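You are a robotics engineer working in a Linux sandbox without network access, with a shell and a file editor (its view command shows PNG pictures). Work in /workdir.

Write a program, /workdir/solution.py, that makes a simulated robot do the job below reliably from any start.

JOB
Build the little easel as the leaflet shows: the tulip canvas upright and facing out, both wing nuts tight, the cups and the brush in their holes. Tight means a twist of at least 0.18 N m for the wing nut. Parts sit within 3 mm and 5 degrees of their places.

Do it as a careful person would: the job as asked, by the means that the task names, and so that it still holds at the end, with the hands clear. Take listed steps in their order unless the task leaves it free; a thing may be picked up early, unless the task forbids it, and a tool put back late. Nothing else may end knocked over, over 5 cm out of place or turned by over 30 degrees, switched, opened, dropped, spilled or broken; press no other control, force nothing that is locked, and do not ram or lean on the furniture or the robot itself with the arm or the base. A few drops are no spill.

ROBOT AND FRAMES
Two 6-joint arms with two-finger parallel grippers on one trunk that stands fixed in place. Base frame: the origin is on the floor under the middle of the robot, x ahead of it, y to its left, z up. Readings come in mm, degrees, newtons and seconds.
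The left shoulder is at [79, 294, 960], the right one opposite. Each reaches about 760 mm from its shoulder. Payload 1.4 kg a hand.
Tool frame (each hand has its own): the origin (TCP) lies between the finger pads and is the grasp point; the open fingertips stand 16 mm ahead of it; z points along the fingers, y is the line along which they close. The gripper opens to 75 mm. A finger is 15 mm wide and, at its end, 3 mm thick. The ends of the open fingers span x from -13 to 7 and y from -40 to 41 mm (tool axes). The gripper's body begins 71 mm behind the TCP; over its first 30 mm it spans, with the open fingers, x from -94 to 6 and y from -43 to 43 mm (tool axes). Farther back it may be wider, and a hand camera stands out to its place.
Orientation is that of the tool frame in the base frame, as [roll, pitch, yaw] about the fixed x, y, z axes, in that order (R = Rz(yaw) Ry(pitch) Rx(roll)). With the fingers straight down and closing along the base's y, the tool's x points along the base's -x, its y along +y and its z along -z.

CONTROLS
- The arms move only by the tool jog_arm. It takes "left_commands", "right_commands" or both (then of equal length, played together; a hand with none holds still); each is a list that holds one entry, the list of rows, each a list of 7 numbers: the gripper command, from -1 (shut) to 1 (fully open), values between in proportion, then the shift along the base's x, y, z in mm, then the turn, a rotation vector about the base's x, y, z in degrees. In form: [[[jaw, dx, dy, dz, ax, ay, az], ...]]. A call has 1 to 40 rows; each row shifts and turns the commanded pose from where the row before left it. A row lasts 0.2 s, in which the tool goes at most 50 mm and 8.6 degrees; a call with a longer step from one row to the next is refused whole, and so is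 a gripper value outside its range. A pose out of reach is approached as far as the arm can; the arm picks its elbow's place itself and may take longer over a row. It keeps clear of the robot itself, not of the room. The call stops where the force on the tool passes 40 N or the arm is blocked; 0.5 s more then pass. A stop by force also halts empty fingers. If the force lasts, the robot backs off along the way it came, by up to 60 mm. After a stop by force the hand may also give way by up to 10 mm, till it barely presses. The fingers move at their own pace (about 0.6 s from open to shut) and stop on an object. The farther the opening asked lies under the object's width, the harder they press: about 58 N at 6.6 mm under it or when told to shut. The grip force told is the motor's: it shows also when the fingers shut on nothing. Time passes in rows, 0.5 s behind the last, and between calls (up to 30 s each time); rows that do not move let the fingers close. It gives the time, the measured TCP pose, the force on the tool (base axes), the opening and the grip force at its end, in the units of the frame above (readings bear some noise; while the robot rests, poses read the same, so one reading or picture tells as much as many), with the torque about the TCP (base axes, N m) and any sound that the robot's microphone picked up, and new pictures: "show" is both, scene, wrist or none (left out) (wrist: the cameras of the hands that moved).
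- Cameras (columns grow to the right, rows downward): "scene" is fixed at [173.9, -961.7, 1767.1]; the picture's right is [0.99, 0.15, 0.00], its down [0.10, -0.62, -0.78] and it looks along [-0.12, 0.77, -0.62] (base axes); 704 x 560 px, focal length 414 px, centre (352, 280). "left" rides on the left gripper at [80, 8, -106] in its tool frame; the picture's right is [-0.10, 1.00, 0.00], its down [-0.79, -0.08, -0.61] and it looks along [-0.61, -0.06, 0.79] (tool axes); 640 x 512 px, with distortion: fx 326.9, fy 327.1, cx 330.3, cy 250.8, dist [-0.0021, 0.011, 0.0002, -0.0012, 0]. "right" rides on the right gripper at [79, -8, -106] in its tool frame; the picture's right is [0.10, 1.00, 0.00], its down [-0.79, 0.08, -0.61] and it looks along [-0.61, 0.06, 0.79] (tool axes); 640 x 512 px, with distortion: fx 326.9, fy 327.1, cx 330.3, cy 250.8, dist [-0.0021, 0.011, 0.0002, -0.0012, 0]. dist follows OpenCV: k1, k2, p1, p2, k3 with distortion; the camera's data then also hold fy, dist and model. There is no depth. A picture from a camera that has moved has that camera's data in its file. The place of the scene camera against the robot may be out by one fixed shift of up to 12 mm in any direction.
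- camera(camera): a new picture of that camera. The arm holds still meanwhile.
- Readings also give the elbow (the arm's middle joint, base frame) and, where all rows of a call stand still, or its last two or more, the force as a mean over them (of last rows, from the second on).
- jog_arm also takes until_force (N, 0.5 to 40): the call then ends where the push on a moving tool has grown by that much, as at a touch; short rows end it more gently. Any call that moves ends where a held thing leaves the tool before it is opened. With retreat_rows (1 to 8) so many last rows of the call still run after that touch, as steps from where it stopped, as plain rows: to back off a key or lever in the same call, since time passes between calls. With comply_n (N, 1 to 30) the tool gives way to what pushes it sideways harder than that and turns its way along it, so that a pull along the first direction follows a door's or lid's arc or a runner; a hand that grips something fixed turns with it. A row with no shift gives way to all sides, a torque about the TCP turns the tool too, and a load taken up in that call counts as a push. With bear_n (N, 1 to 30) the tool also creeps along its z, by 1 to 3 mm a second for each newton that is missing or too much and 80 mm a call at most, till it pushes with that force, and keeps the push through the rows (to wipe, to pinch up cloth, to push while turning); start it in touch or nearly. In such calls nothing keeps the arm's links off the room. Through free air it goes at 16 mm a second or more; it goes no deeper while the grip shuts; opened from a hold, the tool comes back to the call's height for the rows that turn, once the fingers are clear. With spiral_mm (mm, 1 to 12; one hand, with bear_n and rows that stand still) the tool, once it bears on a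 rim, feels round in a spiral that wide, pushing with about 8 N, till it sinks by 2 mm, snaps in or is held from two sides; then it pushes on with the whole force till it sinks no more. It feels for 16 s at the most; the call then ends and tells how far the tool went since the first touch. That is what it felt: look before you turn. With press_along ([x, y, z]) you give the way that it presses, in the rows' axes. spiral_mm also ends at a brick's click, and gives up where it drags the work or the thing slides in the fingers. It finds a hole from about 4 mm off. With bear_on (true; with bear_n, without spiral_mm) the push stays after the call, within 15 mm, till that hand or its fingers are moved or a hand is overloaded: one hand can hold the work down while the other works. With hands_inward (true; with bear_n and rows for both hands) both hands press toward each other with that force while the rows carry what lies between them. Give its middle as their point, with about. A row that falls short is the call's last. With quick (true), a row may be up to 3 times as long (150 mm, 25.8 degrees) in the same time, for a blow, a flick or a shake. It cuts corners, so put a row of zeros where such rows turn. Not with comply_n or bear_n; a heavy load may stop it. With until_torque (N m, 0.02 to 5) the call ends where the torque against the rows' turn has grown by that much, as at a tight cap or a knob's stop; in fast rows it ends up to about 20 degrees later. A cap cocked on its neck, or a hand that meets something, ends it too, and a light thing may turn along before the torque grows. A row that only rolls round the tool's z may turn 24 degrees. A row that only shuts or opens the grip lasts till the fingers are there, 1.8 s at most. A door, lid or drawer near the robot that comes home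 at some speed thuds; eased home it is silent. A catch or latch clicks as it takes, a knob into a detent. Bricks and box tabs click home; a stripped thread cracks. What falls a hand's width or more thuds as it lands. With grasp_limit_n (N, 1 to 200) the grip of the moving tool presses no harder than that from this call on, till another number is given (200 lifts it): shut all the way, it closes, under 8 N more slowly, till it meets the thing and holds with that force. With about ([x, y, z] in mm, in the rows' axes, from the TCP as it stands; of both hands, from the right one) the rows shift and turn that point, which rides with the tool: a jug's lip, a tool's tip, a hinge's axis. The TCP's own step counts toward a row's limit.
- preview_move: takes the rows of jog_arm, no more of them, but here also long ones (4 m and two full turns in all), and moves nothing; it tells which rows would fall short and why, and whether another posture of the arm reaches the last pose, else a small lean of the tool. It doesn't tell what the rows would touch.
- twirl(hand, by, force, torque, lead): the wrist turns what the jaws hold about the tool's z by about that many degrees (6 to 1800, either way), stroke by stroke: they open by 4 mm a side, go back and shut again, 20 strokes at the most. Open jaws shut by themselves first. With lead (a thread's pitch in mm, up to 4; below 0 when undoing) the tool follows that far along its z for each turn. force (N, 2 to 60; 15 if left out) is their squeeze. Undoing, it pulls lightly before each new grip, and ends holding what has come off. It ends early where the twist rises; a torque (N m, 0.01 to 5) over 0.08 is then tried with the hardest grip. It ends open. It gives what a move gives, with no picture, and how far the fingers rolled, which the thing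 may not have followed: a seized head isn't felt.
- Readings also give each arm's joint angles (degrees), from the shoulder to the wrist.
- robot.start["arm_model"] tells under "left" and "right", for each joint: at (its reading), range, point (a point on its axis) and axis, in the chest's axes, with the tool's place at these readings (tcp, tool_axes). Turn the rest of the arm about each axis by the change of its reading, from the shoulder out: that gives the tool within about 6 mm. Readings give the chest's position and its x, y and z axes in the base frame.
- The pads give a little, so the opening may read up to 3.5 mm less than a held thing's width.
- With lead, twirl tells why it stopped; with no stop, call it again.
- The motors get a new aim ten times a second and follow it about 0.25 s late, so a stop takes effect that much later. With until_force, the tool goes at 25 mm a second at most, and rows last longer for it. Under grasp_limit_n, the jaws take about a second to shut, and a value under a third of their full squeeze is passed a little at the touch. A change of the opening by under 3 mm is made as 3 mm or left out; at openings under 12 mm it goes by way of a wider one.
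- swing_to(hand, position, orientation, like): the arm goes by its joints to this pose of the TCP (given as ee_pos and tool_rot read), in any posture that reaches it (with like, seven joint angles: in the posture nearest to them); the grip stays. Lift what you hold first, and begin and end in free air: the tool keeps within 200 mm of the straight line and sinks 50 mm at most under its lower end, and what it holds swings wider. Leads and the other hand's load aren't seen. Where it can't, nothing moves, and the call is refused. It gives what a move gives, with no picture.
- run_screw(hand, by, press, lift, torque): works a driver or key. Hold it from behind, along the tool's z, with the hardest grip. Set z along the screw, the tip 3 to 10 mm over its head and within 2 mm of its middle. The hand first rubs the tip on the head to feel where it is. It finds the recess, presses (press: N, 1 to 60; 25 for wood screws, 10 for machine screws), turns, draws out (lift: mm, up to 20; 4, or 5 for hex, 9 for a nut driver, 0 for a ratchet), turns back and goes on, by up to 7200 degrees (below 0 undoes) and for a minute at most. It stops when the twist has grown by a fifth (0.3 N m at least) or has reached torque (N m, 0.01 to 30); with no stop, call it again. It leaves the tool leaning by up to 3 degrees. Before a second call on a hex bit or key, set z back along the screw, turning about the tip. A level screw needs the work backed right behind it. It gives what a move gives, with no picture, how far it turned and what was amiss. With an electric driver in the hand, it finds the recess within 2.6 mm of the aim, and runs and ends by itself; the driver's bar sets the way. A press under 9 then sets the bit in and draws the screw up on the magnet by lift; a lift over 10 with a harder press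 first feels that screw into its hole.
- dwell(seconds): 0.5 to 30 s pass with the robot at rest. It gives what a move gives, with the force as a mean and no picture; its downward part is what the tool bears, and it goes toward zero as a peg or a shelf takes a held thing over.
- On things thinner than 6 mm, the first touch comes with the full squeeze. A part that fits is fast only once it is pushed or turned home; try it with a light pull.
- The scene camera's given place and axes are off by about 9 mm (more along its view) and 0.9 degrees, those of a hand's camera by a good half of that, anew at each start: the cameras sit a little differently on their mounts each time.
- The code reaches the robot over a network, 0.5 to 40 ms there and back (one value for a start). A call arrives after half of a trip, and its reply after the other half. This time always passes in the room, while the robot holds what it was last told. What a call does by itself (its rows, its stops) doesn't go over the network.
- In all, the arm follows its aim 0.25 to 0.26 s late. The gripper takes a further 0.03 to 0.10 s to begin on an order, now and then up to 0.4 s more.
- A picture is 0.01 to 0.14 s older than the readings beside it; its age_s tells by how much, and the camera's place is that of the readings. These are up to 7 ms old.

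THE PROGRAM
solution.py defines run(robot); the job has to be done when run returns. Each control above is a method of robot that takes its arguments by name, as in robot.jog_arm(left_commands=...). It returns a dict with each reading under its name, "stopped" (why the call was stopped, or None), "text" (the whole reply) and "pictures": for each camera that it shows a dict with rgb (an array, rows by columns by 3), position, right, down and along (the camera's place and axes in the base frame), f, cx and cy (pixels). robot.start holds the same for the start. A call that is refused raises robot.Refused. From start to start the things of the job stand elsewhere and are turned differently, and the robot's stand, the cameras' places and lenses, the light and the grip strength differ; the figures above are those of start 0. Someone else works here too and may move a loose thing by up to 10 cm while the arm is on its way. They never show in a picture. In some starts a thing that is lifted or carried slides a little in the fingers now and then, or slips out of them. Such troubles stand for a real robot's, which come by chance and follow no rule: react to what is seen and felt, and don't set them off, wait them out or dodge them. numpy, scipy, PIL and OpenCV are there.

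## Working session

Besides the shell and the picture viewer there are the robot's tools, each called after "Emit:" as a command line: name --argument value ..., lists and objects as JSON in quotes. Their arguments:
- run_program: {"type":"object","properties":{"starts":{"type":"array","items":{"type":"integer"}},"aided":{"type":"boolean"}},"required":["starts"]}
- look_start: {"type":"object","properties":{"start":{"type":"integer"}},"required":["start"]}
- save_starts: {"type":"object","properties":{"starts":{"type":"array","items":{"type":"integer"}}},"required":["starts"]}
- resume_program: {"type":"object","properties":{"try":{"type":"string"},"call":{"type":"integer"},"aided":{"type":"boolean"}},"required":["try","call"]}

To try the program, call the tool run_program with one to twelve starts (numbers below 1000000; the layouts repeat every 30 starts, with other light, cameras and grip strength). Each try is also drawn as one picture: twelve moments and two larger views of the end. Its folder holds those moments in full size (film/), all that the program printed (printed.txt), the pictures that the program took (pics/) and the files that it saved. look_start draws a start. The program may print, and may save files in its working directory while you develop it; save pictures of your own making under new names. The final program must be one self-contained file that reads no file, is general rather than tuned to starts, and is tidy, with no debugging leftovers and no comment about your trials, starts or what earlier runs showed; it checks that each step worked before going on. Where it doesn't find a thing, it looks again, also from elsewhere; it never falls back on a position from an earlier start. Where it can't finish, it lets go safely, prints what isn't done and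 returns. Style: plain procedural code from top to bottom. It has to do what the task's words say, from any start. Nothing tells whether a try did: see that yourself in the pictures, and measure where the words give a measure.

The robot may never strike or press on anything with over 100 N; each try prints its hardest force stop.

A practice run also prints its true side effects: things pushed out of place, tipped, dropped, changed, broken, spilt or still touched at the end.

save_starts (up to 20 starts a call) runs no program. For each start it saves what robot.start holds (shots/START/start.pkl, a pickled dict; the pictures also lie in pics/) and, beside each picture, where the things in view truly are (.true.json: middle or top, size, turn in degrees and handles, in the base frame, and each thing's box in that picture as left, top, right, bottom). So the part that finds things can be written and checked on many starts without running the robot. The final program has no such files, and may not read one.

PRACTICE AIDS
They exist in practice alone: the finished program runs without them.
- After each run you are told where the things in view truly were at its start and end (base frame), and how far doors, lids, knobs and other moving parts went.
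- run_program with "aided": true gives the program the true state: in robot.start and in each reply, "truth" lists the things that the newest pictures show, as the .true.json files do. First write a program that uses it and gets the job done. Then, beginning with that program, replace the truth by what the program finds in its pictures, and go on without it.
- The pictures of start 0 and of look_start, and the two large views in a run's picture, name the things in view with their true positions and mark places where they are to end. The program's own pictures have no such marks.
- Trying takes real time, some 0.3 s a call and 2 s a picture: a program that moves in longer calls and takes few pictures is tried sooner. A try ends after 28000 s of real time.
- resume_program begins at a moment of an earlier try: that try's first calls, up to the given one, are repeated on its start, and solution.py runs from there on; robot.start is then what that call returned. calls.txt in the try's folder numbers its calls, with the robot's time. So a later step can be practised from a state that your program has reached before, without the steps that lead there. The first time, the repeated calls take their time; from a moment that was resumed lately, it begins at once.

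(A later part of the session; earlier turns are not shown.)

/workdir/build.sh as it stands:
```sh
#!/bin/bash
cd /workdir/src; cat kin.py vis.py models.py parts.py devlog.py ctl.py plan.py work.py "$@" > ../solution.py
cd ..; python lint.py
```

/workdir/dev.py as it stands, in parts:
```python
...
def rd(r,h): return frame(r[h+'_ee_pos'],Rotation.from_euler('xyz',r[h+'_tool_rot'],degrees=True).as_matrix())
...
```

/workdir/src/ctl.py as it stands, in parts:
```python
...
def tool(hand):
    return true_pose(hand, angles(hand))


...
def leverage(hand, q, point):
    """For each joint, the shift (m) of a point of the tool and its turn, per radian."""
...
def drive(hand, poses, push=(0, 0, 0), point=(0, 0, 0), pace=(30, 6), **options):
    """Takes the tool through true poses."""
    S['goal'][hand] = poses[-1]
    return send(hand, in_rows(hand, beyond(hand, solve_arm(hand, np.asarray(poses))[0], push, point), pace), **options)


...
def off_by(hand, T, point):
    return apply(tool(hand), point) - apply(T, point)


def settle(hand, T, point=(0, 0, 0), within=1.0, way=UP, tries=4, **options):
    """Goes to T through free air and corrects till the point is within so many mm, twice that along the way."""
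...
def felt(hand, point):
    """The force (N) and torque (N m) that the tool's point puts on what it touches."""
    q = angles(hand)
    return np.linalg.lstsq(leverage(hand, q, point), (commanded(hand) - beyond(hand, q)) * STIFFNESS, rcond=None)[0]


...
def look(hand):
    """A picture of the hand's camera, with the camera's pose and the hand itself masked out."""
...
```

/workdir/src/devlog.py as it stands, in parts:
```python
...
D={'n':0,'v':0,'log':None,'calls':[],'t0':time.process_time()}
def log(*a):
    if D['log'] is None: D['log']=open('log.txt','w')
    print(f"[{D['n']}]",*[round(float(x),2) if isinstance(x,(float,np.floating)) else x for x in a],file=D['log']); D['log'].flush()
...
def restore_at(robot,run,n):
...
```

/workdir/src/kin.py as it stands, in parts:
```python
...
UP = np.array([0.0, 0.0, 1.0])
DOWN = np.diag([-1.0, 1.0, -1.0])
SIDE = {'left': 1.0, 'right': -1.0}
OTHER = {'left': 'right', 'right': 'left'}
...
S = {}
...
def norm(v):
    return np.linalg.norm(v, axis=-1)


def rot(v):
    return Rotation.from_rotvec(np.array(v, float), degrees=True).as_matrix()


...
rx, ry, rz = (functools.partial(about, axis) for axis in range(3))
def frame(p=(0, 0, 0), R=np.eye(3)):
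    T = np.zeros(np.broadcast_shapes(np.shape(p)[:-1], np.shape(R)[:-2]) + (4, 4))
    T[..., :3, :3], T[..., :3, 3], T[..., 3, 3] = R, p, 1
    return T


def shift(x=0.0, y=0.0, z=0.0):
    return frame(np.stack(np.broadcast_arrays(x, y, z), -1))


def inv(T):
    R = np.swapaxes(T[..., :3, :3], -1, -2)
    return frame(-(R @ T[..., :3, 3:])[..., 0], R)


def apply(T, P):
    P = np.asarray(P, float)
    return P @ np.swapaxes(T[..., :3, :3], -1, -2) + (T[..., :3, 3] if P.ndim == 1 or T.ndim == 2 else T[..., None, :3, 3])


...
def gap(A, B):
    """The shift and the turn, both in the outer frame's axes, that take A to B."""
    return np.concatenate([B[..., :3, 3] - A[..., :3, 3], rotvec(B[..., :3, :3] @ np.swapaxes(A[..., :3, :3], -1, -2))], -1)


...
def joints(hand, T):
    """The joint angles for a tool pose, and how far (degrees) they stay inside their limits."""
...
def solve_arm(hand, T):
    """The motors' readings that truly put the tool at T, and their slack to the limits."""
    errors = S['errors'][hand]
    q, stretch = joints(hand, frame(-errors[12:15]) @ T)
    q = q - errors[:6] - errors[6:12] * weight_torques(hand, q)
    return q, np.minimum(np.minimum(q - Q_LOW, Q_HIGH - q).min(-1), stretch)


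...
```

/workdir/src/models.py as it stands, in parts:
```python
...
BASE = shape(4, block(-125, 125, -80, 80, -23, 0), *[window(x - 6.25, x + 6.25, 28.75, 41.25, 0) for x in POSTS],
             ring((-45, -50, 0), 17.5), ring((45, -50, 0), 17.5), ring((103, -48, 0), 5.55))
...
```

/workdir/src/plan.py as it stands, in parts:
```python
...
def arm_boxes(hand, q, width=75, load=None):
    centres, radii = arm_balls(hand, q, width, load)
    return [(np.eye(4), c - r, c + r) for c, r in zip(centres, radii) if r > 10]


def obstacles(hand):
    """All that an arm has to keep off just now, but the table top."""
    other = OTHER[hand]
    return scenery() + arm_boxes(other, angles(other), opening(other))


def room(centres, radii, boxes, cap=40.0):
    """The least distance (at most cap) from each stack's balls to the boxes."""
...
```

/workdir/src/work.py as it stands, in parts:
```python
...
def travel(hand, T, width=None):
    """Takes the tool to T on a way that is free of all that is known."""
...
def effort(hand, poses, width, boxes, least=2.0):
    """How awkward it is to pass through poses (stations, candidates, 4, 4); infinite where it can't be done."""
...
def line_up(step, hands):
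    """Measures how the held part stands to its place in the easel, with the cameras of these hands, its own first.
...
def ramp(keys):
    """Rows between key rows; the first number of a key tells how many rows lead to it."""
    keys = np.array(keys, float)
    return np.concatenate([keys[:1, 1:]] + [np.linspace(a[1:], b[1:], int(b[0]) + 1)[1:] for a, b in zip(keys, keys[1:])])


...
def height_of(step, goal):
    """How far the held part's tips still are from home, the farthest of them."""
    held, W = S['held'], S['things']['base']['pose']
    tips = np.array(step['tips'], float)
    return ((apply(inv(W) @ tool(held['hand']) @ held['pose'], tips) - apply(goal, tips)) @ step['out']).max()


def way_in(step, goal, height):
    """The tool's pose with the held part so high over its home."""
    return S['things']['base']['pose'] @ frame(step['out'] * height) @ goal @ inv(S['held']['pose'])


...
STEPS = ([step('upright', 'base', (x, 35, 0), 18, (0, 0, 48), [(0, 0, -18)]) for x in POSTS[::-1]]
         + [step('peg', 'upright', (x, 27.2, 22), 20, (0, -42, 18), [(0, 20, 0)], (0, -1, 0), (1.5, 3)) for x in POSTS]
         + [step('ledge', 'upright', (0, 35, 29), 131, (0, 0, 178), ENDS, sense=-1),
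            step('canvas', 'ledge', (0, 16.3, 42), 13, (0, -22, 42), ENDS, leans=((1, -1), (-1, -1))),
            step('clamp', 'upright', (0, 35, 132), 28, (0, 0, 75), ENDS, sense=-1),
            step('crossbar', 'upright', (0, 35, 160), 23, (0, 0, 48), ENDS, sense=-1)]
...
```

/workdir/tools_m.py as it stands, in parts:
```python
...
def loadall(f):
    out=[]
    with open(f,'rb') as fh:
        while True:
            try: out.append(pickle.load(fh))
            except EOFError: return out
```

View /workdir/start0/pics/000_scene.png

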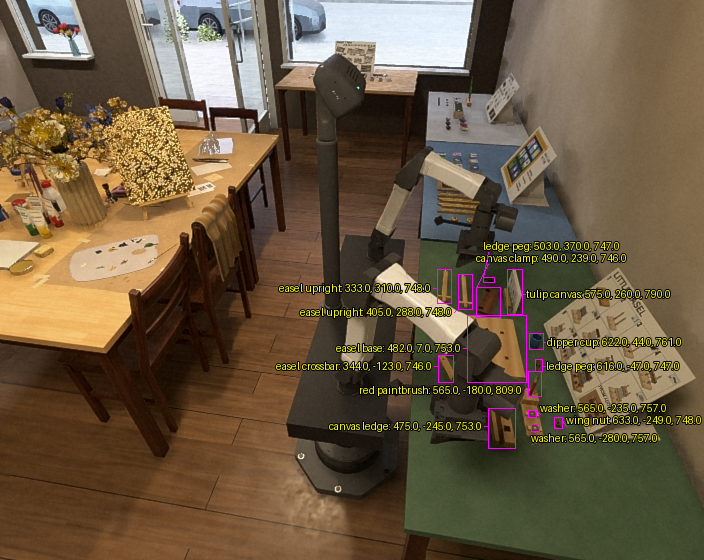

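```bash
cd /workdir; ls runs | tail -30; cat zoom.py sf.py tools_m.py dev.py; ls runs/024*; tail -40 runs/024*/log.txt | grep -v "fit "
```

```text
009_start7
010_start2
011_start17
012_start35
012_start38
012_start47
012_start48
012_start50
012_start52
012_start54
012_start56
012_start57
012_start58
013_start63
013_start75
014_start75
015_start75
016_start63
017_start63
018_start63
018_start74
018_start75
019_start63
019_start75
020_start63
020_start74
021_start63
022_start63
023_start63
024_start63
exec(open('/workdir/dev.py').read())
a=sys.argv[1:]; d=sorted(glob.glob('runs/'+a[0]+'*'))[0]; key=a[1]; opt=dict(x.split('=') for x in a[2:] if '=' in x); r=int(opt.get('r',40)); sc=int(opt.get('size',400))/2/r
fs=loadall(d+'/fits.pk'); vs={v['n']:v for v in run_views(d)}; ims=[]
for n in [int(x) for x in a[2:] if '=' not in x]:
    im=cv2.imread(vs[n]['file']); own=[f for f in fs if f['n']==n and key in f['name']] or own
    p=np.vstack([f['uv'] for f in own]); c=np.clip(p.mean(0).astype(int)-r,0,[640-2*r,512-2*r])
    im=(255*(im[c[1]:c[1]+2*r,c[0]:c[0]+2*r]/255.)**float(opt.get('g',.65))).astype(np.uint8); im=cv2.resize(im,None,fx=sc,fy=sc,interpolation=cv2.INTER_CUBIC)
    if int(opt.get('dots',0)):
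        for u,v in (p-c+0.5)*sc-0.5: cv2.circle(im,(int(u*8),int(v*8)),8,(255,255,0),-1,cv2.LINE_AA,3)
    im=np.ascontiguousarray(im[::-1,::-1]); cv2.putText(im,str(n),(3,14),0,0.5,(0,255,255),1); ims.append(im)
montage(ims,'tmp/a.png',int(opt.get('cols',3)))
exec(open('/workdir/dev.py').read())
a=sys.argv[1:]; d=sorted(glob.glob('runs/'+a[0]+'*'))[0] if not os.path.isdir('runs/'+a[0]) else 'runs/'+a[0]
opt=dict(x.split('=') for x in a[1:] if '=' in x)
show_fits(d,[int(x) for x in a[1:] if '=' not in x],**{k:int(v) for k,v in opt.items()})
import cv2, numpy as np, sys
def montage(files, out, cols=3, rot=False, scale=1.0, crop=None):
    ims=[]
    for f in files:
        im=cv2.imread(f) if isinstance(f,str) else f
        if crop: im=im[crop[1]:crop[3],crop[0]:crop[2]]
        if rot: im=im[::-1,::-1]
        im=cv2.resize(im,None,fx=scale,fy=scale,interpolation=cv2.INTER_CUBIC if scale>1 else cv2.INTER_AREA)
        if isinstance(f,str): cv2.putText(im,f.split('/')[-1][:-4],(3,14),0,0.5,(0,255,255),1)
        ims.append(im)
    h=max(i.shape[0] for i in ims); w=max(i.shape[1] for i in ims)
    rows=(len(ims)+cols-1)//cols
    M=np.zeros((rows*h,cols*w,3),np.uint8)
    for k,im in enumerate(ims): M[k//cols*h:k//cols*h+im.shape[0],k%cols*w:k%cols*w+im.shape[1]]=im
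    cv2.imwrite(out,M)
import pickle, glob
def load(f):
    return pickle.load(open(f,'rb'))
def bgr(f):
    d=load(f); im=np.ascontiguousarray(d['pic']['rgb'][:,:,::-1]); return im
def pk(files,out,cols=3,scale=1.0,crop=None,rot=True):
    ims=[]
    for f in files:
        im=bgr(f)
        if crop: im=im[crop[1]:crop[3],crop[0]:crop[2]]
        if rot: im=im[::-1,::-1]
        im=cv2.resize(im,None,fx=scale,fy=scale,interpolation=cv2.INTER_CUBIC if scale>1 else cv2.INTER_AREA)
        cv2.putText(im,f.split('/')[-1][:-4],(3,14),0,0.5,(0,255,255),1); ims.append(im)
    montage(ims,out,cols)
def loadall(f):
    out=[]
    with open(f,'rb') as fh:
        while True:
            try: out.append(pickle.load(fh))
            except EOFError: return out
import sys,os,glob
os.chdir('/workdir')
for f in ('kin','vis','models','parts','ctl','plan','find'):
    if os.path.exists(f'src/{f}.py'): exec(compile(open(f'src/{f}.py').read(),f'src/{f}.py','exec'))
from tools_m import *
np.set_printoptions(precision=2,suppress=True,linewidth=180)
def campose(p): return frame(p['position'],Rotation.from_matrix(np.array([p['right'],p['down'],p['along']]).T).as_matrix())
def draw(view,items,scale=3,crop=None,pad=15,flip=True):
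    im=view['rgb'][:,:,::-1].astype(np.uint8); uvs=[]
    for model,C,*o in items:
        pts,_,_=contour(view,model,C,*o); uvs.append(project(view,apply(C,pts)))
    if crop is None:
        a=np.vstack(uvs); crop=(max(0,int(a[:,0].min()-pad)),max(0,int(a[:,1].min()-pad)),int(a[:,0].max()+pad),int(a[:,1].max()+pad))
    im=im[crop[1]:crop[3],crop[0]:crop[2]]
    if scale>50: scale=scale/max(im.shape[:2])
    im=cv2.resize(im,None,fx=scale,fy=scale,interpolation=cv2.INTER_CUBIC)
    for k,uv in enumerate(uvs):
        for u,v in (uv-crop[:2]+0.5)*scale-0.5: cv2.circle(im,(int(u*8),int(v*8)),8,((255,255,0),(255,0,255),(0,255,0),(0,0,255))[k%4],-1,cv2.LINE_AA,3)
    return np.ascontiguousarray(im[::-1,::-1]) if flip else im
def rectify(view,C,x0,x1,y0,y1,z,s=6,grid=10):
    g=np.stack(np.meshgrid(x0+(np.arange((x1-x0)*s))/s,y1-np.arange((y1-y0)*s)/s,[z]),-1)[:,:,0]
    im=sample(view['rgb'],project(view,apply(C,g)))[:,:,::-1].astype(np.uint8).copy(); ov=im.copy()
    for x in range(int(np.ceil(x0/grid))*grid,x1,grid):
        cv2.line(ov,((x-x0)*s,0),((x-x0)*s,9999),(255,255,255),1); cv2.putText(im,str(x),((x-x0)*s+1,10),0,0.35,(255,255,0),1)
    for y in range(int(np.ceil(y0/grid))*grid,y1,grid):
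        cv2.line(ov,(0,(y1-y)*s),(9999,(y1-y)*s),(255,255,255),1); cv2.putText(im,str(y),(0,(y1-y)*s-1),0,0.35,(255,255,0),1)
    return cv2.addWeighted(im,0.75,ov,0.25,0)
import json
def run_views(d):
    """views of a run (lazy): list of dicts with 'file'"""
    vs=loadall(d+'/views.pk'); fs=[f for f in sorted(glob.glob(d+'/pics/*.png')) if not os.path.basename(f).startswith('000_') and ('left.png' in f or 'right.png' in f)]
    if len(fs)!=len(vs): print('count mismatch',len(fs),len(vs))
    for v,f in zip(vs,fs): v['file']=f
    return vs
def full(v):
    w=make_view({'rgb':cv2.imread(v['file'])[:,:,::-1],'f':v['fx'],'fy':v['fy'],'cx':v['cx'],'cy':v['cy'],'dist':v['dist']}); w.update(v)
    w['blocked']=cover(w,gripper(round(v['opening'])),inv(v['mount']),3); return w
def rd(r,h): return frame(r[h+'_ee_pos'],Rotation.from_euler('xyz',r[h+'_tool_rot'],degrees=True).as_matrix())
def log(*a): pass
def truth_pose(t):
    c=np.array(t['centre'],float); n=t['name']; T=shift(*c)@rz(t['yaw'])
    return T
def calibrated(d,verbose=False):
    """survey views of a run, calibrated against the base (found by truth)"""
    vs=[full(v) for v in run_views(d)]
    S.clear(); S.update(sights=[],errors={h:ARM_USUAL.copy() for h in SIDE},mount={})
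    for v in vs: S['mount'][v['hand']]=v['mount']
    tr={}
    for v in vs:
        for t in v['truth'] or []: tr[(t['name'],tuple(t['centre']))]=t
    b=[t for t in tr.values() if t['name']=='easel base'][0]
    S['marks']=[truth_pose(b)@shift(z=13)]
    vs=[v for v in vs if v['opening']>70]
    for rnd in range(2):
        S['sights']=[]
        for v in vs:
            v['pose']=camera_pose(v['hand'],v['q']); C=inv(v['pose'])@S['marks'][0]
            if rnd==0: C=best_shift(v,BASE,C,45)
            r=fit(v,BASE,C,[30,30,30,8,8,8],widths=(8,6,4,2.5,1.5,1,.8))
            if verbose: print(v['n'],r['count'],round(r['support'],2))
            if r['support']>.75 and r['count']>100: note_sight(v,r,0)
        calibrate()
    for v in vs: v['pose']=camera_pose(v['hand'],v['q'])
    return vs,list(tr.values())
def show_fits(d,ns,out='tmp/a.png',cols=3,size=480,pad=25,crop=True):
    fs=loadall(d+'/fits.pk'); vs={v['n']:v for v in run_views(d)}; ims=[]
    for n in ns:
        im=cv2.imread(vs[n]['file']); own=[f for f in fs if f['n']==n]
        a=np.vstack([f['uv'] for f in own]+[np.zeros((0,2))])
        c=(max(0,int(a[:,0].min()-pad)),max(0,int(a[:,1].min()-pad)),int(a[:,0].max()+pad),int(a[:,1].max()+pad)) if len(a) and crop else (0,0,640,512)
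        im=im[c[1]:c[3],c[0]:c[2]]; sc=size/max(im.shape[:2]); im=cv2.resize(im,None,fx=sc,fy=sc,interpolation=cv2.INTER_CUBIC)
        for k,f in enumerate(own):
            for u,v in (f['uv']-c[:2]+0.5)*sc-0.5: cv2.circle(im,(int(u*8),int(v*8)),6,((255,255,0),(255,0,255),(0,255,0),(0,0,255))[k%4],-1,cv2.LINE_AA,3)
        im=np.ascontiguousarray(im[::-1,::-1]); cv2.putText(im,'%d %s'%(n,vs[n]['hand'][0]),(3,14),0,0.5,(0,255,255),1); ims.append(im)
    montage(ims,out,cols)
calls.pk
calls.txt
film
film.png
fits.pk
log.txt
pics
printed.txt
solution.py
views.pk
[175] line_up [ 2.88 -1.83 -0.22  0.22  0.01 -0.08 -0.02 -0.73  0.09 -0.22  0.03  0.03] [0.37 0.67 0.35 0.69 0.62 0.62]
[175] wiggle 3 4 tip [0.04 8.16 1.66] felt [ 5.96 -5.21 -0.07] [-2.3, -0.3, 0.4] [([444.0, -29.0, 753.0], -92.0, 0), ([462.0, 26.0, 789.0], -92.0, 1), ([485.0, 25.0, 849.0], 88.0, 2)]
[178] easel moved [ 2.33  1.86 -0.81]
[178] line_up [ 1.87 -1.   -0.33  0.04 -0.01 -0.12 -0.02 -0.6   0.1  -0.36  0.04  0.01] [0.37 0.69 0.36 0.7  0.63 0.62]
[178] wiggle 4 4 tip [-0.35  9.84  1.58] felt [ 6.71 -5.82  0.71] [-2.4, 2.2, -0.6] [([446.0, -29.0, 753.0], -93.0, 0), ([466.0, 26.0, 789.0], -92.0, 1), ([487.0, 26.0, 850.0], 87.0, 2)]
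[181] easel moved [ 1.81  0.34 -0.65]
[181] line_up [ 1.42 -1.15 -0.63 -0.02 -0.04 -0.13 -0.02 -0.54  0.1  -0.43  0.01  0.01] [0.36 0.69 0.37 0.71 0.63 0.62]
[181] wiggle 4 4 tip [-0.45 10.79  1.51] felt [ 6.   -5.47  0.17] [-3.7, 1.6, -0.5] [([448.0, -28.0, 753.0], -94.0, 0), ([469.0, 26.0, 789.0], -93.0, 1), ([489.0, 26.0, 850.0], 87.0, 2)]
[184] easel moved [ 5.21  0.81 -1.76]
[184] line_up [ 1.49 -0.39 -1.36 -0.   -0.05 -0.07 -0.02 -0.63  0.11 -0.52  0.01  0.  ] [0.37 0.71 0.38 0.72 0.63 0.62]
[184] wiggle 5 4 tip [-0.98 11.69  3.06] felt [ 4.04 -2.72  0.6 ] [-3.8, 1.4, -0.2] [([453.0, -28.0, 753.0], -95.0, 0), ([476.0, 26.0, 792.0], -93.0, 1), ([495.0, 26.0, 852.0], 86.0, 2)]
[187] easel moved [ 5.68  0.62 -2.  ]
[187] line_up [ 1.88 -0.39  0.74 -0.06 -0.03 -0.06 -0.02 -0.46  0.11 -0.59  0.01  0.01] [0.39 0.74 0.39 0.71 0.63 0.63]
[187] wiggle 5 4 tip [-0.85 11.97  6.63] felt [ 4.03 -2.45  0.72] [-2.6, 1.1, -1.0] [([459.0, -27.0, 753.0], -97.0, 0), ([484.0, 25.0, 793.0], -95.0, 2), ([503.0, 25.0, 854.0], 83.0, 2)]
```

```bash
cd /workdir && cat > src/t7.py <<'EOF'
FINGERTIP = np.array([0.0, 0.0, 16.0])


def hold_down(hand, x, boxes, force=24):
    """Presses the base onto the table with the shut fingers, as near to the line x across it as there is room."""
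    W, chance, count = S['things']['base']['pose'], np.random.default_rng(0), 3000
    spots = chance.uniform([-100, -62, 0], [100, 62, 0], (count, 3))
    heading = np.degrees(np.arctan2(W[1, 3] - 300 * SIDE[hand], W[0, 3] - 60))
    turns = rz(heading + chance.uniform(-100, 100, count)) @ ry(chance.uniform(-35, 15, count)) @ rx(chance.uniform(-30, 30, count))
    poses = frame(apply(W, spots)) @ turns @ frame(R=DOWN) @ frame(-FINGERTIP)
    cost = effort(hand, shift(z=np.array([10, 40]))[:, None] @ poses, 0, boxes, 7) + np.abs(spots[:, 0] - x) / 30
    cost += np.abs(leverage(hand, solve_arm(hand, poses)[0], FINGERTIP)[:, 3:, 2]).max(1) * 20
    for centre, axis, radius in BASE['rings']:
        cost[norm(spots - centre) < radius + 10] = np.inf
    k = cost.argmin()
    T = poses[k]
    log('hold', cost[k], spots[k], T[:3, 2])
    travel(hand, shift(z=40) @ T, 0)
    settle(hand, shift(z=5) @ T, FINGERTIP, 1.5, tries=2)
    drive(hand, [T] * 3 + [T] * 10, -UP * force * np.r_[0, 0, 0, np.linspace(0.1, 1, 10)][:, None], FINGERTIP)
    log('held', off_by(hand, T, FINGERTIP), gap(T, tool(hand))[3:], felt(hand, FINGERTIP), S['now'][hand + '_force'])
    return T


def run(robot):
    e=restore_at(robot,'023',161); st=STEPS[2]; goal=e['goal']; hands=e['hands']
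    h=hands[0]; held=S['held']; W=S['things']['base']['pose']; out=W[:3,:3]@st['out']
    def rep(tag):
        line_up(st,hands[:1]); X=inv(S['things']['base']['pose'])@tool(h)@held['pose']; log(tag,'tip',apply(X,(0,20,0))-apply(goal,(0,0,0)),'felt',felt(h,tip)[:3],[(t['centre'],t['yaw'],t['tilt']) for t in D['truth'] if t['name'] in('easel base','ledge peg') and t['centre'][2]>750 or t['name']=='easel upright' and t['centre'][1]>0])
    tip=apply(held['pose'],(0,20,0)); rep('start')
    o=OTHER[h]
    boxes=obstacles(o)+arm_boxes(h,solve_arm(h,way_in(st,goal,0))[0],15)
    hold_down(o,goal[0,3],boxes); look(o); rep('held')
    for f in (4,7,10,13,16,20,24):
        T=way_in(st,goal,height_of(st,goal)-1)
        drive(h,[T]*10,-out*f*np.minimum(np.arange(1,11)/6,1)[:,None],tip); log('pushing',f,height_of(st,goal),off_by(h,T,tip),gap(T,tool(h))[3:],S['now'][h+'_force'],felt(h,tip)[:3])
        T=way_in(st,goal,height_of(st,goal))
        drive(h,[T]*5,-out*f*np.linspace(.7,0,5)[:,None],tip); rep('pushed %d'%f)
EOF
./build.sh dev2.py t7.py
```

```text
(no output)
```

Emit:
resume_program --try "023_start63" --call 161 --aided true

```text
start 63: the program ran to its end; ended at 285 s after 27 calls; force stops 0; side effects: hframe base is still touched; hframe peg0 is still touched; picture: runs/025_start63/film.png
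truly, at the start (base frame, mm): easel base middle [443.0, -30.0, 753.0], turned -92.0 degrees; canvas ledge middle [437.0, -279.0, 753.0], turned 79.0 degrees; tulip canvas middle [525.0, 210.0, 790.0], turned -90.0 degrees; canvas clamp middle [593.0, 126.0, 746.0], turned 76.0 degrees; easel crossbar middle [580.0, -169.0, 746.0], turned -71.0 degrees; red paintbrush middle [515.0, -230.0, 809.0], turned -90.0 degrees; easel upright middle [347.0, 257.0, 748.0], turned 94.0 degrees; ledge peg middle [445.0, 149.0, 747.0], turned -40.0 degrees; washer middle [515.0, -285.0, 757.0], turned -90.0 degrees; dipper cup middle [279.0, -216.0, 761.0], turned 87.0 degrees; easel upright middle [249.0, 245.0, 748.0], turned 89.0 degrees; ledge peg middle [596.0, -57.0, 747.0], turned -142.0 degrees; washer middle [515.0, -330.0, 757.0], turned -90.0 degrees; dipper cup middle [350.0, -314.0, 761.0], turned 113.0 degrees; wing nut middle [275.0, -273.0, 748.0], turned 11.0 degrees; wing nut middle [323.0, 77.0, 748.0], turned -180.0 degrees
truly, at the end (base frame, mm): easel base middle [455.0, -31.0, 753.0], turned -95.0 degrees; canvas ledge middle [437.0, -279.0, 753.0], turned 79.0 degrees; tulip canvas middle [525.0, 210.0, 790.0], turned -90.0 degrees; canvas clamp middle [593.0, 126.0, 746.0], turned 76.0 degrees; easel crossbar middle [580.0, -169.0, 746.0], turned -71.0 degrees; red paintbrush middle [515.0, -230.0, 809.0], turned -90.0 degrees; easel upright middle [485.0, -89.0, 848.0], turned 85.0 degrees; ledge peg middle [486.0, 21.0, 790.0], turned -94.0 degrees; washer middle [515.0, -285.0, 757.0], turned -90.0 degrees; easel upright middle [497.0, 21.0, 850.0], turned 85.0 degrees; ledge peg middle [596.0, -57.0, 747.0], turned -142.0 degrees; washer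 middle [515.0, -330.0, 757.0], turned -90.0 degrees; leaflet middle [754.0, 34.0, 873.0], turned -91.0 degrees
```

```bash
cd /workdir && grep -v "fit \|line_up" runs/025*/log.txt | cut -c1-230
```

```text
[162] start tip [ 0.86  2.58 -1.09] felt [-1.2   1.46 -0.77] [([444.0, -29.0, 753.0], -92.0, 0), ([456.0, 25.0, 788.0], -92.0, 1), ([484.0, 23.0, 849.0], 88.0, 2)]
[162] hold 4.77 [  4.69 -50.97   0.  ] [ 0.34  0.37 -0.87]
[164]   settle [1.18 0.84 0.64]
[165] held [-3.91 -2.89 -4.97] [-0.62  0.99 -0.15] [ -0.82  -0.42 -22.22  -0.1   -0.08  -0.02] [0.7, 1.2, 22.4]
[167] held tip [0.87 2.03 0.12] felt [-1.27  2.04 -0.77] [([444.0, -29.0, 753.0], -92.0, 0), ([456.0, 25.0, 789.0], -92.0, 1), ([483.0, 22.0, 850.0], 88.0, 2)]
[168] pushing 4 15.0 [1.98 0.52 0.46] [-0.07 -0.09  0.26] [-3.2, 0.3, -0.7] [1.79 1.38 0.2 ]
[170] pushed 4 tip [0.7  4.6  0.17] felt [-1.2   2.46 -0.69] [([444.0, -29.0, 753.0], -92.0, 0), ([458.0, 25.0, 789.0], -92.0, 0), ([483.0, 22.0, 850.0], 88.0, 2)]
[171] pushing 7 12.22 [2.23 1.71 1.44] [ 0.1  -0.48  0.34] [-7.1, 0.3, 1.0] [ 6.86 -0.96  0.12]
[173] pushed 7 tip [0.91 5.09 0.25] felt [ 0.42  0.89 -0.59] [([444.0, -29.0, 753.0], -92.0, 0), ([459.0, 25.0, 789.0], -92.0, 0), ([483.0, 22.0, 849.0], 88.0, 2)]
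[174] pushing 10 9.93 [4.02 2.09 2.02] [-0.45 -0.62  0.66] [-8.9, 0.8, -0.2] [ 9.44 -2.03  0.36]
[176] pushed 10 tip [ 0.67  8.9  -1.13] felt [ 1.47  0.   -1.2 ] [([444.0, -29.0, 753.0], -92.0, 0), ([461.0, 25.0, 789.0], -92.0, 0), ([482.0, 23.0, 849.0], 88.0, 2)]
[177] pushing 13 4.76 [5.42 3.44 1.52] [-0.3  -0.57  0.73] [-9.2, 0.3, -1.4] [10.66 -1.54  0.8 ]
[179] pushed 13 tip [ 0.63 12.44 -1.66] felt [ 1.44 -0.84 -0.48] [([444.0, -29.0, 753.0], -92.0, 0), ([465.0, 25.0, 789.0], -92.0, 0), ([483.0, 23.0, 849.0], 88.0, 2)]
[180] pushing 16 2.96 [3.65 3.56 1.43] [-0.06 -0.76  0.91] [-13.2, 1.3, -1.1] [16.01 -2.05  0.74]
[182] pushed 16 tip [ 0.47 15.65 -2.26] felt [0.63 0.94 0.58] [([444.0, -29.0, 753.0], -92.0, 0), ([467.0, 25.0, 789.0], -92.0, 0), ([483.0, 23.0, 849.0], 88.0, 2)]
[183] pushing 20 -8.08 [11.44  4.34  3.32] [-0.91 -1.78  1.55] [-14.4, 1.4, -2.7] [15.68 -1.57  3.12]
[185] easel moved [ 2.95  1.67 -0.49]
[185] pushed 20 tip [-0.01 18.87  1.54] felt [ 1.96  0.51 -1.37] [([446.0, -30.0, 753.0], -93.0, 0), ([475.0, 24.0, 789.0], -92.0, 3), ([486.0, 24.0, 849.0], 87.0, 2)]
[186] pushing 24 -15.3 [15.55  3.26  7.3 ] [-1.41 -2.58  1.22] [-15.3, 1.2, -4.0] [19.58 -3.68  3.08]
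[188] easel moved [ 8.87 -1.37 -2.16]
[188] slid in the hand 0.41 0.72 [ 3.53  0.33  4.89  0.07 12.89  0.15]
[188] pushed 24 tip [ -1.02  19.84 -13.04] felt [ 3.98 -0.71 -2.54] [([455.0, -31.0, 753.0], -95.0, 0), ([486.0, 21.0, 790.0], -94.0, 3), ([497.0, 21.0, 850.0], 85.0, 2)]
```

View /workdir/runs/025_start63/film.png

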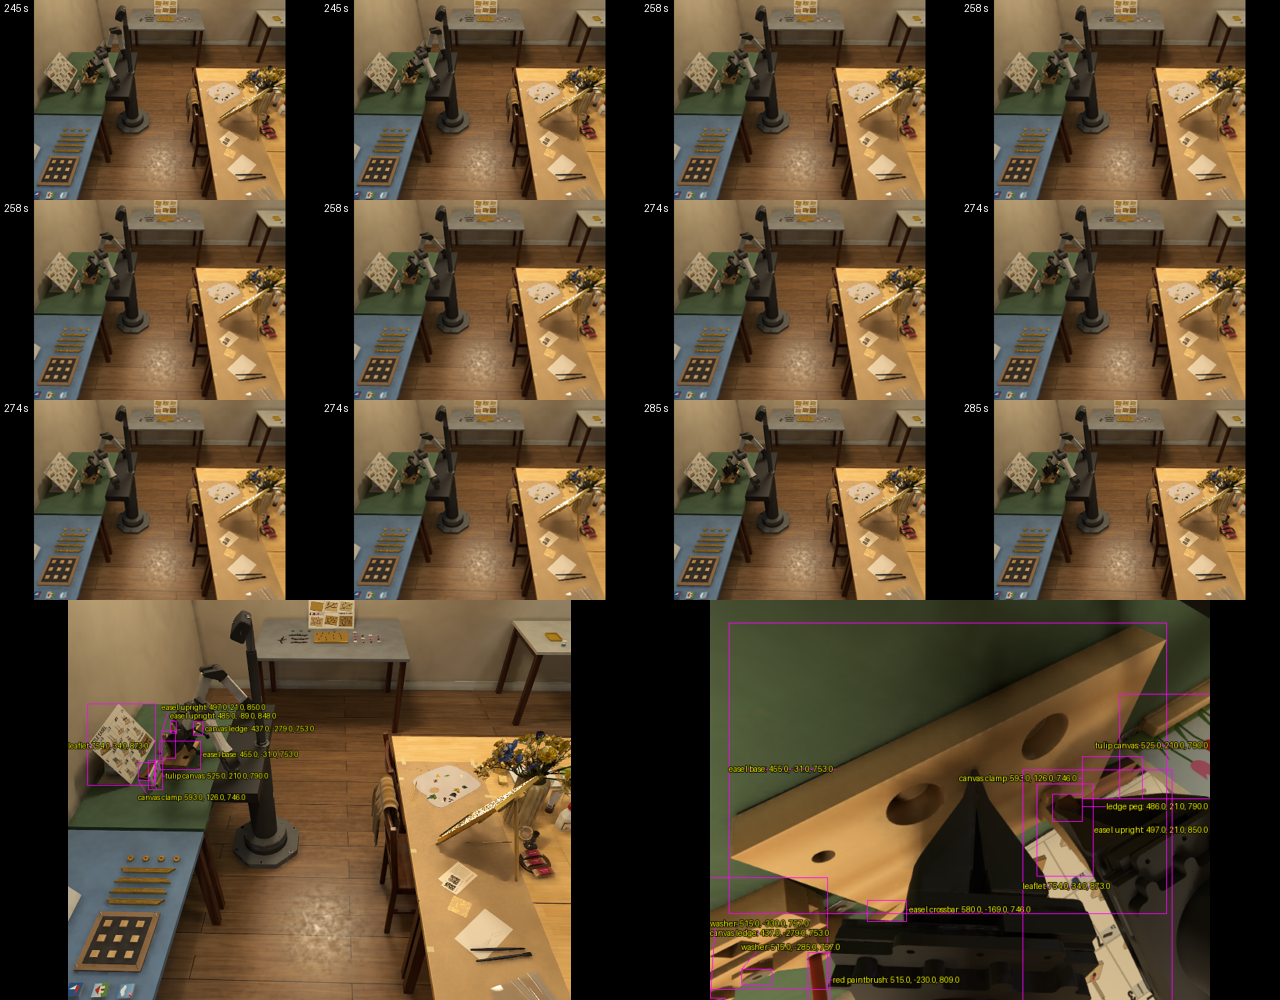

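```bash
cd /workdir && python - <<'EOF'
from tools_m import *
cs=loadall('runs/025_start63/calls.pk')
print(cs[-4]['now']['text'][:900])
print([k for k in cs[-1]['now']])
import glob
for f in sorted(glob.glob('runs/02*/calls.pk')):
    for c in loadall(f):
        t=c['now']['text']
        for l in t.split('\n'):
            if 'sound' in l.lower() or 'heard' in l.lower(): print(f,c['n'],l)
EOF
python - <<'EOF'
import re
s=open('/workdir/src/t7.py').read()
s=s.replace("-UP * force * np.r_[0, 0, 0, np.linspace(0.1, 1, 10)][:, None], FINGERTIP)","np.r_[0, 0, 0, np.linspace(0.1, 1, 10)][:, None] * -UP * force + np.r_[np.zeros(9), 1, 2, 3, 4][:, None] * -W[:3, 1] * 2, FINGERTIP)")
s=s[:s.index("    boxes=obstacles(o)")]+'''    boxes=obstacles(o)
    def twisted(T,a): return frame(apply(T,tip),rot(np.multiply.outer(a,out)))@frame(-apply(T,tip))@T
    for a in (-7,7): boxes+=arm_boxes(h,solve_arm(h,twisted(way_in(st,goal,0),a))[0],15)
    hold_down(o,goal[0,3],boxes,28); rep('held')
    for f in (6,8,10,12,14,16):
        T=way_in(st,goal,max(height_of(st,goal)-2,0))
        k=ramp([(0,0,0),(4,0,f)]+[(3,7,f),(3,-7,f)]*3+[(3,0,f)])
        drive(h,twisted(T,k[:,0]),-out*k[:,1:],tip); log('pushing',f,height_of(st,goal),off_by(h,T,tip),gap(T,tool(h))[3:],S['now'][h+'_force'],felt(h,tip)[:3])
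        T=way_in(st,goal,height_of(st,goal))
        drive(h,[T]*5,-out*f*np.linspace(.7,0,5)[:,None],tip); rep('pushed %d'%f)
'''
open('/workdir/src/t7.py','w').write(s)
EOF
./build.sh dev2.py t7.py
```

```text
time: 278.4
left_ee_pos: [456.3, 21.7, 809.3]
left_tool_rot: [-178.8, 51.9, 178.8]
left_force: [-14.4, 1.4, -2.7]
left_mean force: [-13.25, 0.01, -4.66]
left_ft_torque: [0.03, 0.28, -0.13]
left_opening: 12.7
left_gripper_force: 51.1
left_joint angles: [43.0, 34.5, 0.0, 114.1, -12.9, 120.5, 28.5]
left_elbow: [183.9, 183.8, 1178.0]
right_ee_pos: [383.1, -38.2, 776.8]
right_tool_rot: [150.8, 9.6, 156.5]
right_force: [1.1, -0.2, 21.4]
right_mean force: [1.13, 0.13, 22.01]
right_ft_torque: [0.22, 0.04, 0.04]
right_opening: 0.0
right_gripper_force: 36.7
right_joint angles: [30.3, 31.6, 0.0, 122.0, -2.7, 80.2, 53.8]
right_elbow: [197.1, -220.1, 1185.1]
left joints allow a turn about the tool's z of: [150.0, -40.0]
chest position: [-0.4, -0.0, 959.9]
chest axes: [[1.0, 0.0, 0.0005], [0.0, 1.0, 0.0], [-0.0005, 0.0, 1.0]]
['stopped', 'text', 'time', 'left_ee_pos', 'left_tool_rot', 'left_force', 'left_ft_torque', 'left_opening', 'left_gripper_force', 'left_joint angles', 'left_elbow', 'right_ee_pos', 'right_tool_rot', 'right_force', 'right_ft_torque', 'right_opening', 'right_gripper_force', 'right_joint angles', 'right_elbow', "left joints allow a turn about the tool's z of", 'chest position', 'chest axes', 'truth']
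```

Emit:
resume_program --try "023_start63" --call 161 --aided true

```text
start 63: the program ran to its end; ended at 301 s after 24 calls; force stops 0; side effects: hframe base is still touched; hframe peg0 is still touched; picture: runs/026_start63/film.png
truly, at the start (base frame, mm): easel base middle [443.0, -30.0, 753.0], turned -92.0 degrees; canvas ledge middle [437.0, -279.0, 753.0], turned 79.0 degrees; tulip canvas middle [525.0, 210.0, 790.0], turned -90.0 degrees; canvas clamp middle [593.0, 126.0, 746.0], turned 76.0 degrees; easel crossbar middle [580.0, -169.0, 746.0], turned -71.0 degrees; red paintbrush middle [515.0, -230.0, 809.0], turned -90.0 degrees; easel upright middle [347.0, 257.0, 748.0], turned 94.0 degrees; ledge peg middle [445.0, 149.0, 747.0], turned -40.0 degrees; washer middle [515.0, -285.0, 757.0], turned -90.0 degrees; dipper cup middle [279.0, -216.0, 761.0], turned 87.0 degrees; easel upright middle [249.0, 245.0, 748.0], turned 89.0 degrees; ledge peg middle [596.0, -57.0, 747.0], turned -142.0 degrees; washer middle [515.0, -330.0, 757.0], turned -90.0 degrees; dipper cup middle [350.0, -314.0, 761.0], turned 113.0 degrees; wing nut middle [275.0, -273.0, 748.0], turned 11.0 degrees; wing nut middle [323.0, 77.0, 748.0], turned -180.0 degrees
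truly, at the end (base frame, mm): easel base middle [444.0, -29.0, 753.0], turned -92.0 degrees; canvas ledge middle [437.0, -279.0, 753.0], turned 79.0 degrees; tulip canvas middle [525.0, 210.0, 790.0], turned -90.0 degrees; canvas clamp middle [593.0, 126.0, 746.0], turned 76.0 degrees; easel crossbar middle [580.0, -169.0, 746.0], turned -71.0 degrees; easel upright middle [477.0, -85.0, 848.0], turned 88.0 degrees; ledge peg middle [473.0, 24.0, 789.0], turned -92.0 degrees; easel upright middle [484.0, 23.0, 849.0], turned 88.0 degrees; ledge peg middle [596.0, -57.0, 747.0], turned -142.0 degrees; washer middle [515.0, -330.0, 757.0], turned -90.0 degrees; leaflet middle [754.0, 34.0, 873.0], turned -91.0 degrees
```

```bash
cd /workdir && grep -v "fit \|line_up" runs/026*/log.txt | cut -c1-230
```

```text
[162] start tip [ 0.86  2.58 -1.09] felt [-1.2   1.46 -0.77] [([444.0, -29.0, 753.0], -92.0, 0), ([456.0, 25.0, 788.0], -92.0, 1), ([484.0, 23.0, 849.0], 88.0, 2)]
[162] hold 5.95 [ 61.59 -26.     0.  ] [ 0.26  0.3  -0.92]
[165]   settle [0.5  2.91 0.83] [1.   1.31 0.43]
[166] held [-11.99  -2.24 -10.38] [-0.82  2.6   0.36] [-10.98  -1.83 -23.51   0.03  -0.52  -0.21] [5.4, 0.0, 25.1]
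[167] held tip [ 0.89  2.51 -0.1 ] felt [-1.07  1.35 -0.69] [([444.0, -29.0, 753.0], -92.0, 0), ([456.0, 25.0, 789.0], -92.0, 1), ([483.0, 22.0, 849.0], 88.0, 2)]
[168] pushing 6 10.16 [5.33 1.42 0.25] [ 0.11 -0.98  0.62] [-7.0, 1.2, -1.1] [2.42 2.13 2.89]
[170] pushed 6 tip [ 0.36  8.4  -0.14] felt [0.11 1.73 0.13] [([444.0, -29.0, 753.0], -92.0, 0), ([461.0, 25.0, 789.0], -92.0, 1), ([483.0, 24.0, 849.0], 88.0, 1)]
[171] pushing 8 4.45 [5.19 2.27 1.85] [ 0.27 -0.88  0.7 ] [-3.2, -3.1, -2.3] [4.59 2.01 1.23]
[173] pushed 8 tip [-0.07 13.46  0.8 ] felt [ 0.88  0.46 -0.78] [([444.0, -29.0, 753.0], -92.0, 0), ([467.0, 25.0, 789.0], -92.0, 0), ([483.0, 25.0, 849.0], 88.0, 2)]
[174] pushing 10 -0.06 [4.65 2.2  2.75] [ 0.66 -1.01  0.57] [-7.3, -2.1, 0.1] [7.18 2.26 0.72]
[176] pushed 10 tip [ 0.31 18.22  0.  ] felt [ 0.42  1.63 -1.29] [([444.0, -29.0, 753.0], -92.0, 0), ([471.0, 25.0, 789.0], -92.0, 1), ([483.0, 24.0, 849.0], 88.0, 1)]
[177] pushing 12 -3.25 [3.34 3.1  2.96] [ 0.72 -0.67  0.47] [-9.2, -2.0, 0.2] [10.49  0.62 -0.53]
[179] easel moved [1.49 2.07 0.21]
[179] pushed 12 tip [ 0.44 18.86  0.39] felt [ 3.16 -1.72 -1.4 ] [([444.0, -29.0, 753.0], -92.0, 0), ([473.0, 25.0, 788.0], -92.0, 1), ([482.0, 25.0, 849.0], 88.0, 1)]
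[180] pushing 14 -2.86 [2.95 2.8  3.72] [ 0.99 -0.69  0.3 ] [-10.9, -3.4, 1.4] [12.64  0.96 -1.03]
[182] pushed 14 tip [ 0.64 18.85 -0.58] felt [ 0.05  3.63 -1.52] [([444.0, -29.0, 753.0], -92.0, 0), ([473.0, 24.0, 789.0], -92.0, 1), ([483.0, 23.0, 849.0], 88.0, 2)]
[183] pushing 16 -3.51 [3.61 3.39 3.52] [ 1.36 -0.83  0.46] [-14.2, -2.0, 0.4] [13.13  2.92 -0.58]
[185] pushed 16 tip [ 0.49 18.98  1.47] felt [ 1.63  1.97 -2.05] [([444.0, -29.0, 753.0], -92.0, 0), ([473.0, 24.0, 789.0], -92.0, 1), ([484.0, 23.0, 849.0], 88.0, 2)]
```

```bash
cd /workdir && cat > tmp/f1.py <<'EOF'
exec(open('/workdir/dev.py').read())
for d in ['runs/018_start63','runs/018_start74','runs/018_start75','runs/012_start35','runs/012_start47','runs/012_start56']:
    cs=loadall(d+'/calls.pk'); rows={h:[] for h in SIDE}; last={}
    for c in cs:
        h=c['hand']; q=joints(h,rd(c['now'],h))[0]; cmd=joints(h,c['aims'])[0]
        if c['jaw']>-.9 and not c['now']['stopped'] and c['now'][h+'_gripper_force']<1: rows[h].append(np.r_[cmd[2]-q,cmd[2]-cmd[1],cmd[2]-cmd[0]])
    for h in SIDE:
        r=np.array(rows[h]); out=[]
        for j in range(6):
            m=(np.abs(r[:,12+j])>1)&(np.sign(r[:,6+j])==np.sign(r[:,12+j]))
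            e=r[m,j]*np.sign(r[m,12+j]); out.append('%.2f/%.2f'%(np.median(e),(np.percentile(e,84)-np.percentile(e,16))/2))
        print(d,h,len(r),*out)
EOF
python tmp/f1.py
```

```text
runs/018_start63 left 19 0.15/0.17 0.15/0.15 0.07/0.21 0.08/0.19 0.08/0.15 0.21/0.15
runs/018_start63 right 15 0.11/0.15 0.14/0.15 -0.02/0.21 0.11/0.23 0.14/0.19 -0.00/0.13
runs/018_start74 left 20 0.19/0.13 0.19/0.22 0.29/0.22 0.21/0.19 0.19/0.15 0.17/0.07
runs/018_start74 right 15 0.12/0.17 0.24/0.15 0.08/0.17 0.08/0.25 0.17/0.15 0.17/0.21
runs/018_start75 left 20 0.01/0.16 0.17/0.35 -0.00/0.21 0.09/0.14 0.10/0.18 0.04/0.11
runs/018_start75 right 15 0.10/0.15 0.29/0.15 0.24/0.21 0.06/0.11 0.15/0.13 0.04/0.13
runs/012_start35 left 13 0.09/0.12 0.17/0.16 0.17/0.13 0.14/0.14 0.06/0.12 0.16/0.10
runs/012_start35 right 14 0.06/0.12 0.25/0.14 0.16/0.15 0.06/0.14 0.22/0.13 0.20/0.14
runs/012_start47 left 13 0.06/0.11 0.25/0.14 0.23/0.19 0.08/0.16 0.15/0.05 0.06/0.15
runs/012_start47 right 14 0.09/0.10 0.10/0.12 0.19/0.12 0.15/0.10 0.16/0.10 0.16/0.09
runs/012_start56 left 13 0.05/0.06 0.05/0.12 0.01/0.15 0.11/0.13 0.26/0.07 0.10/0.15
runs/012_start56 right 14 0.04/0.09 0.21/0.17 0.13/0.13 0.07/0.16 0.14/0.19 0.24/0.16
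```

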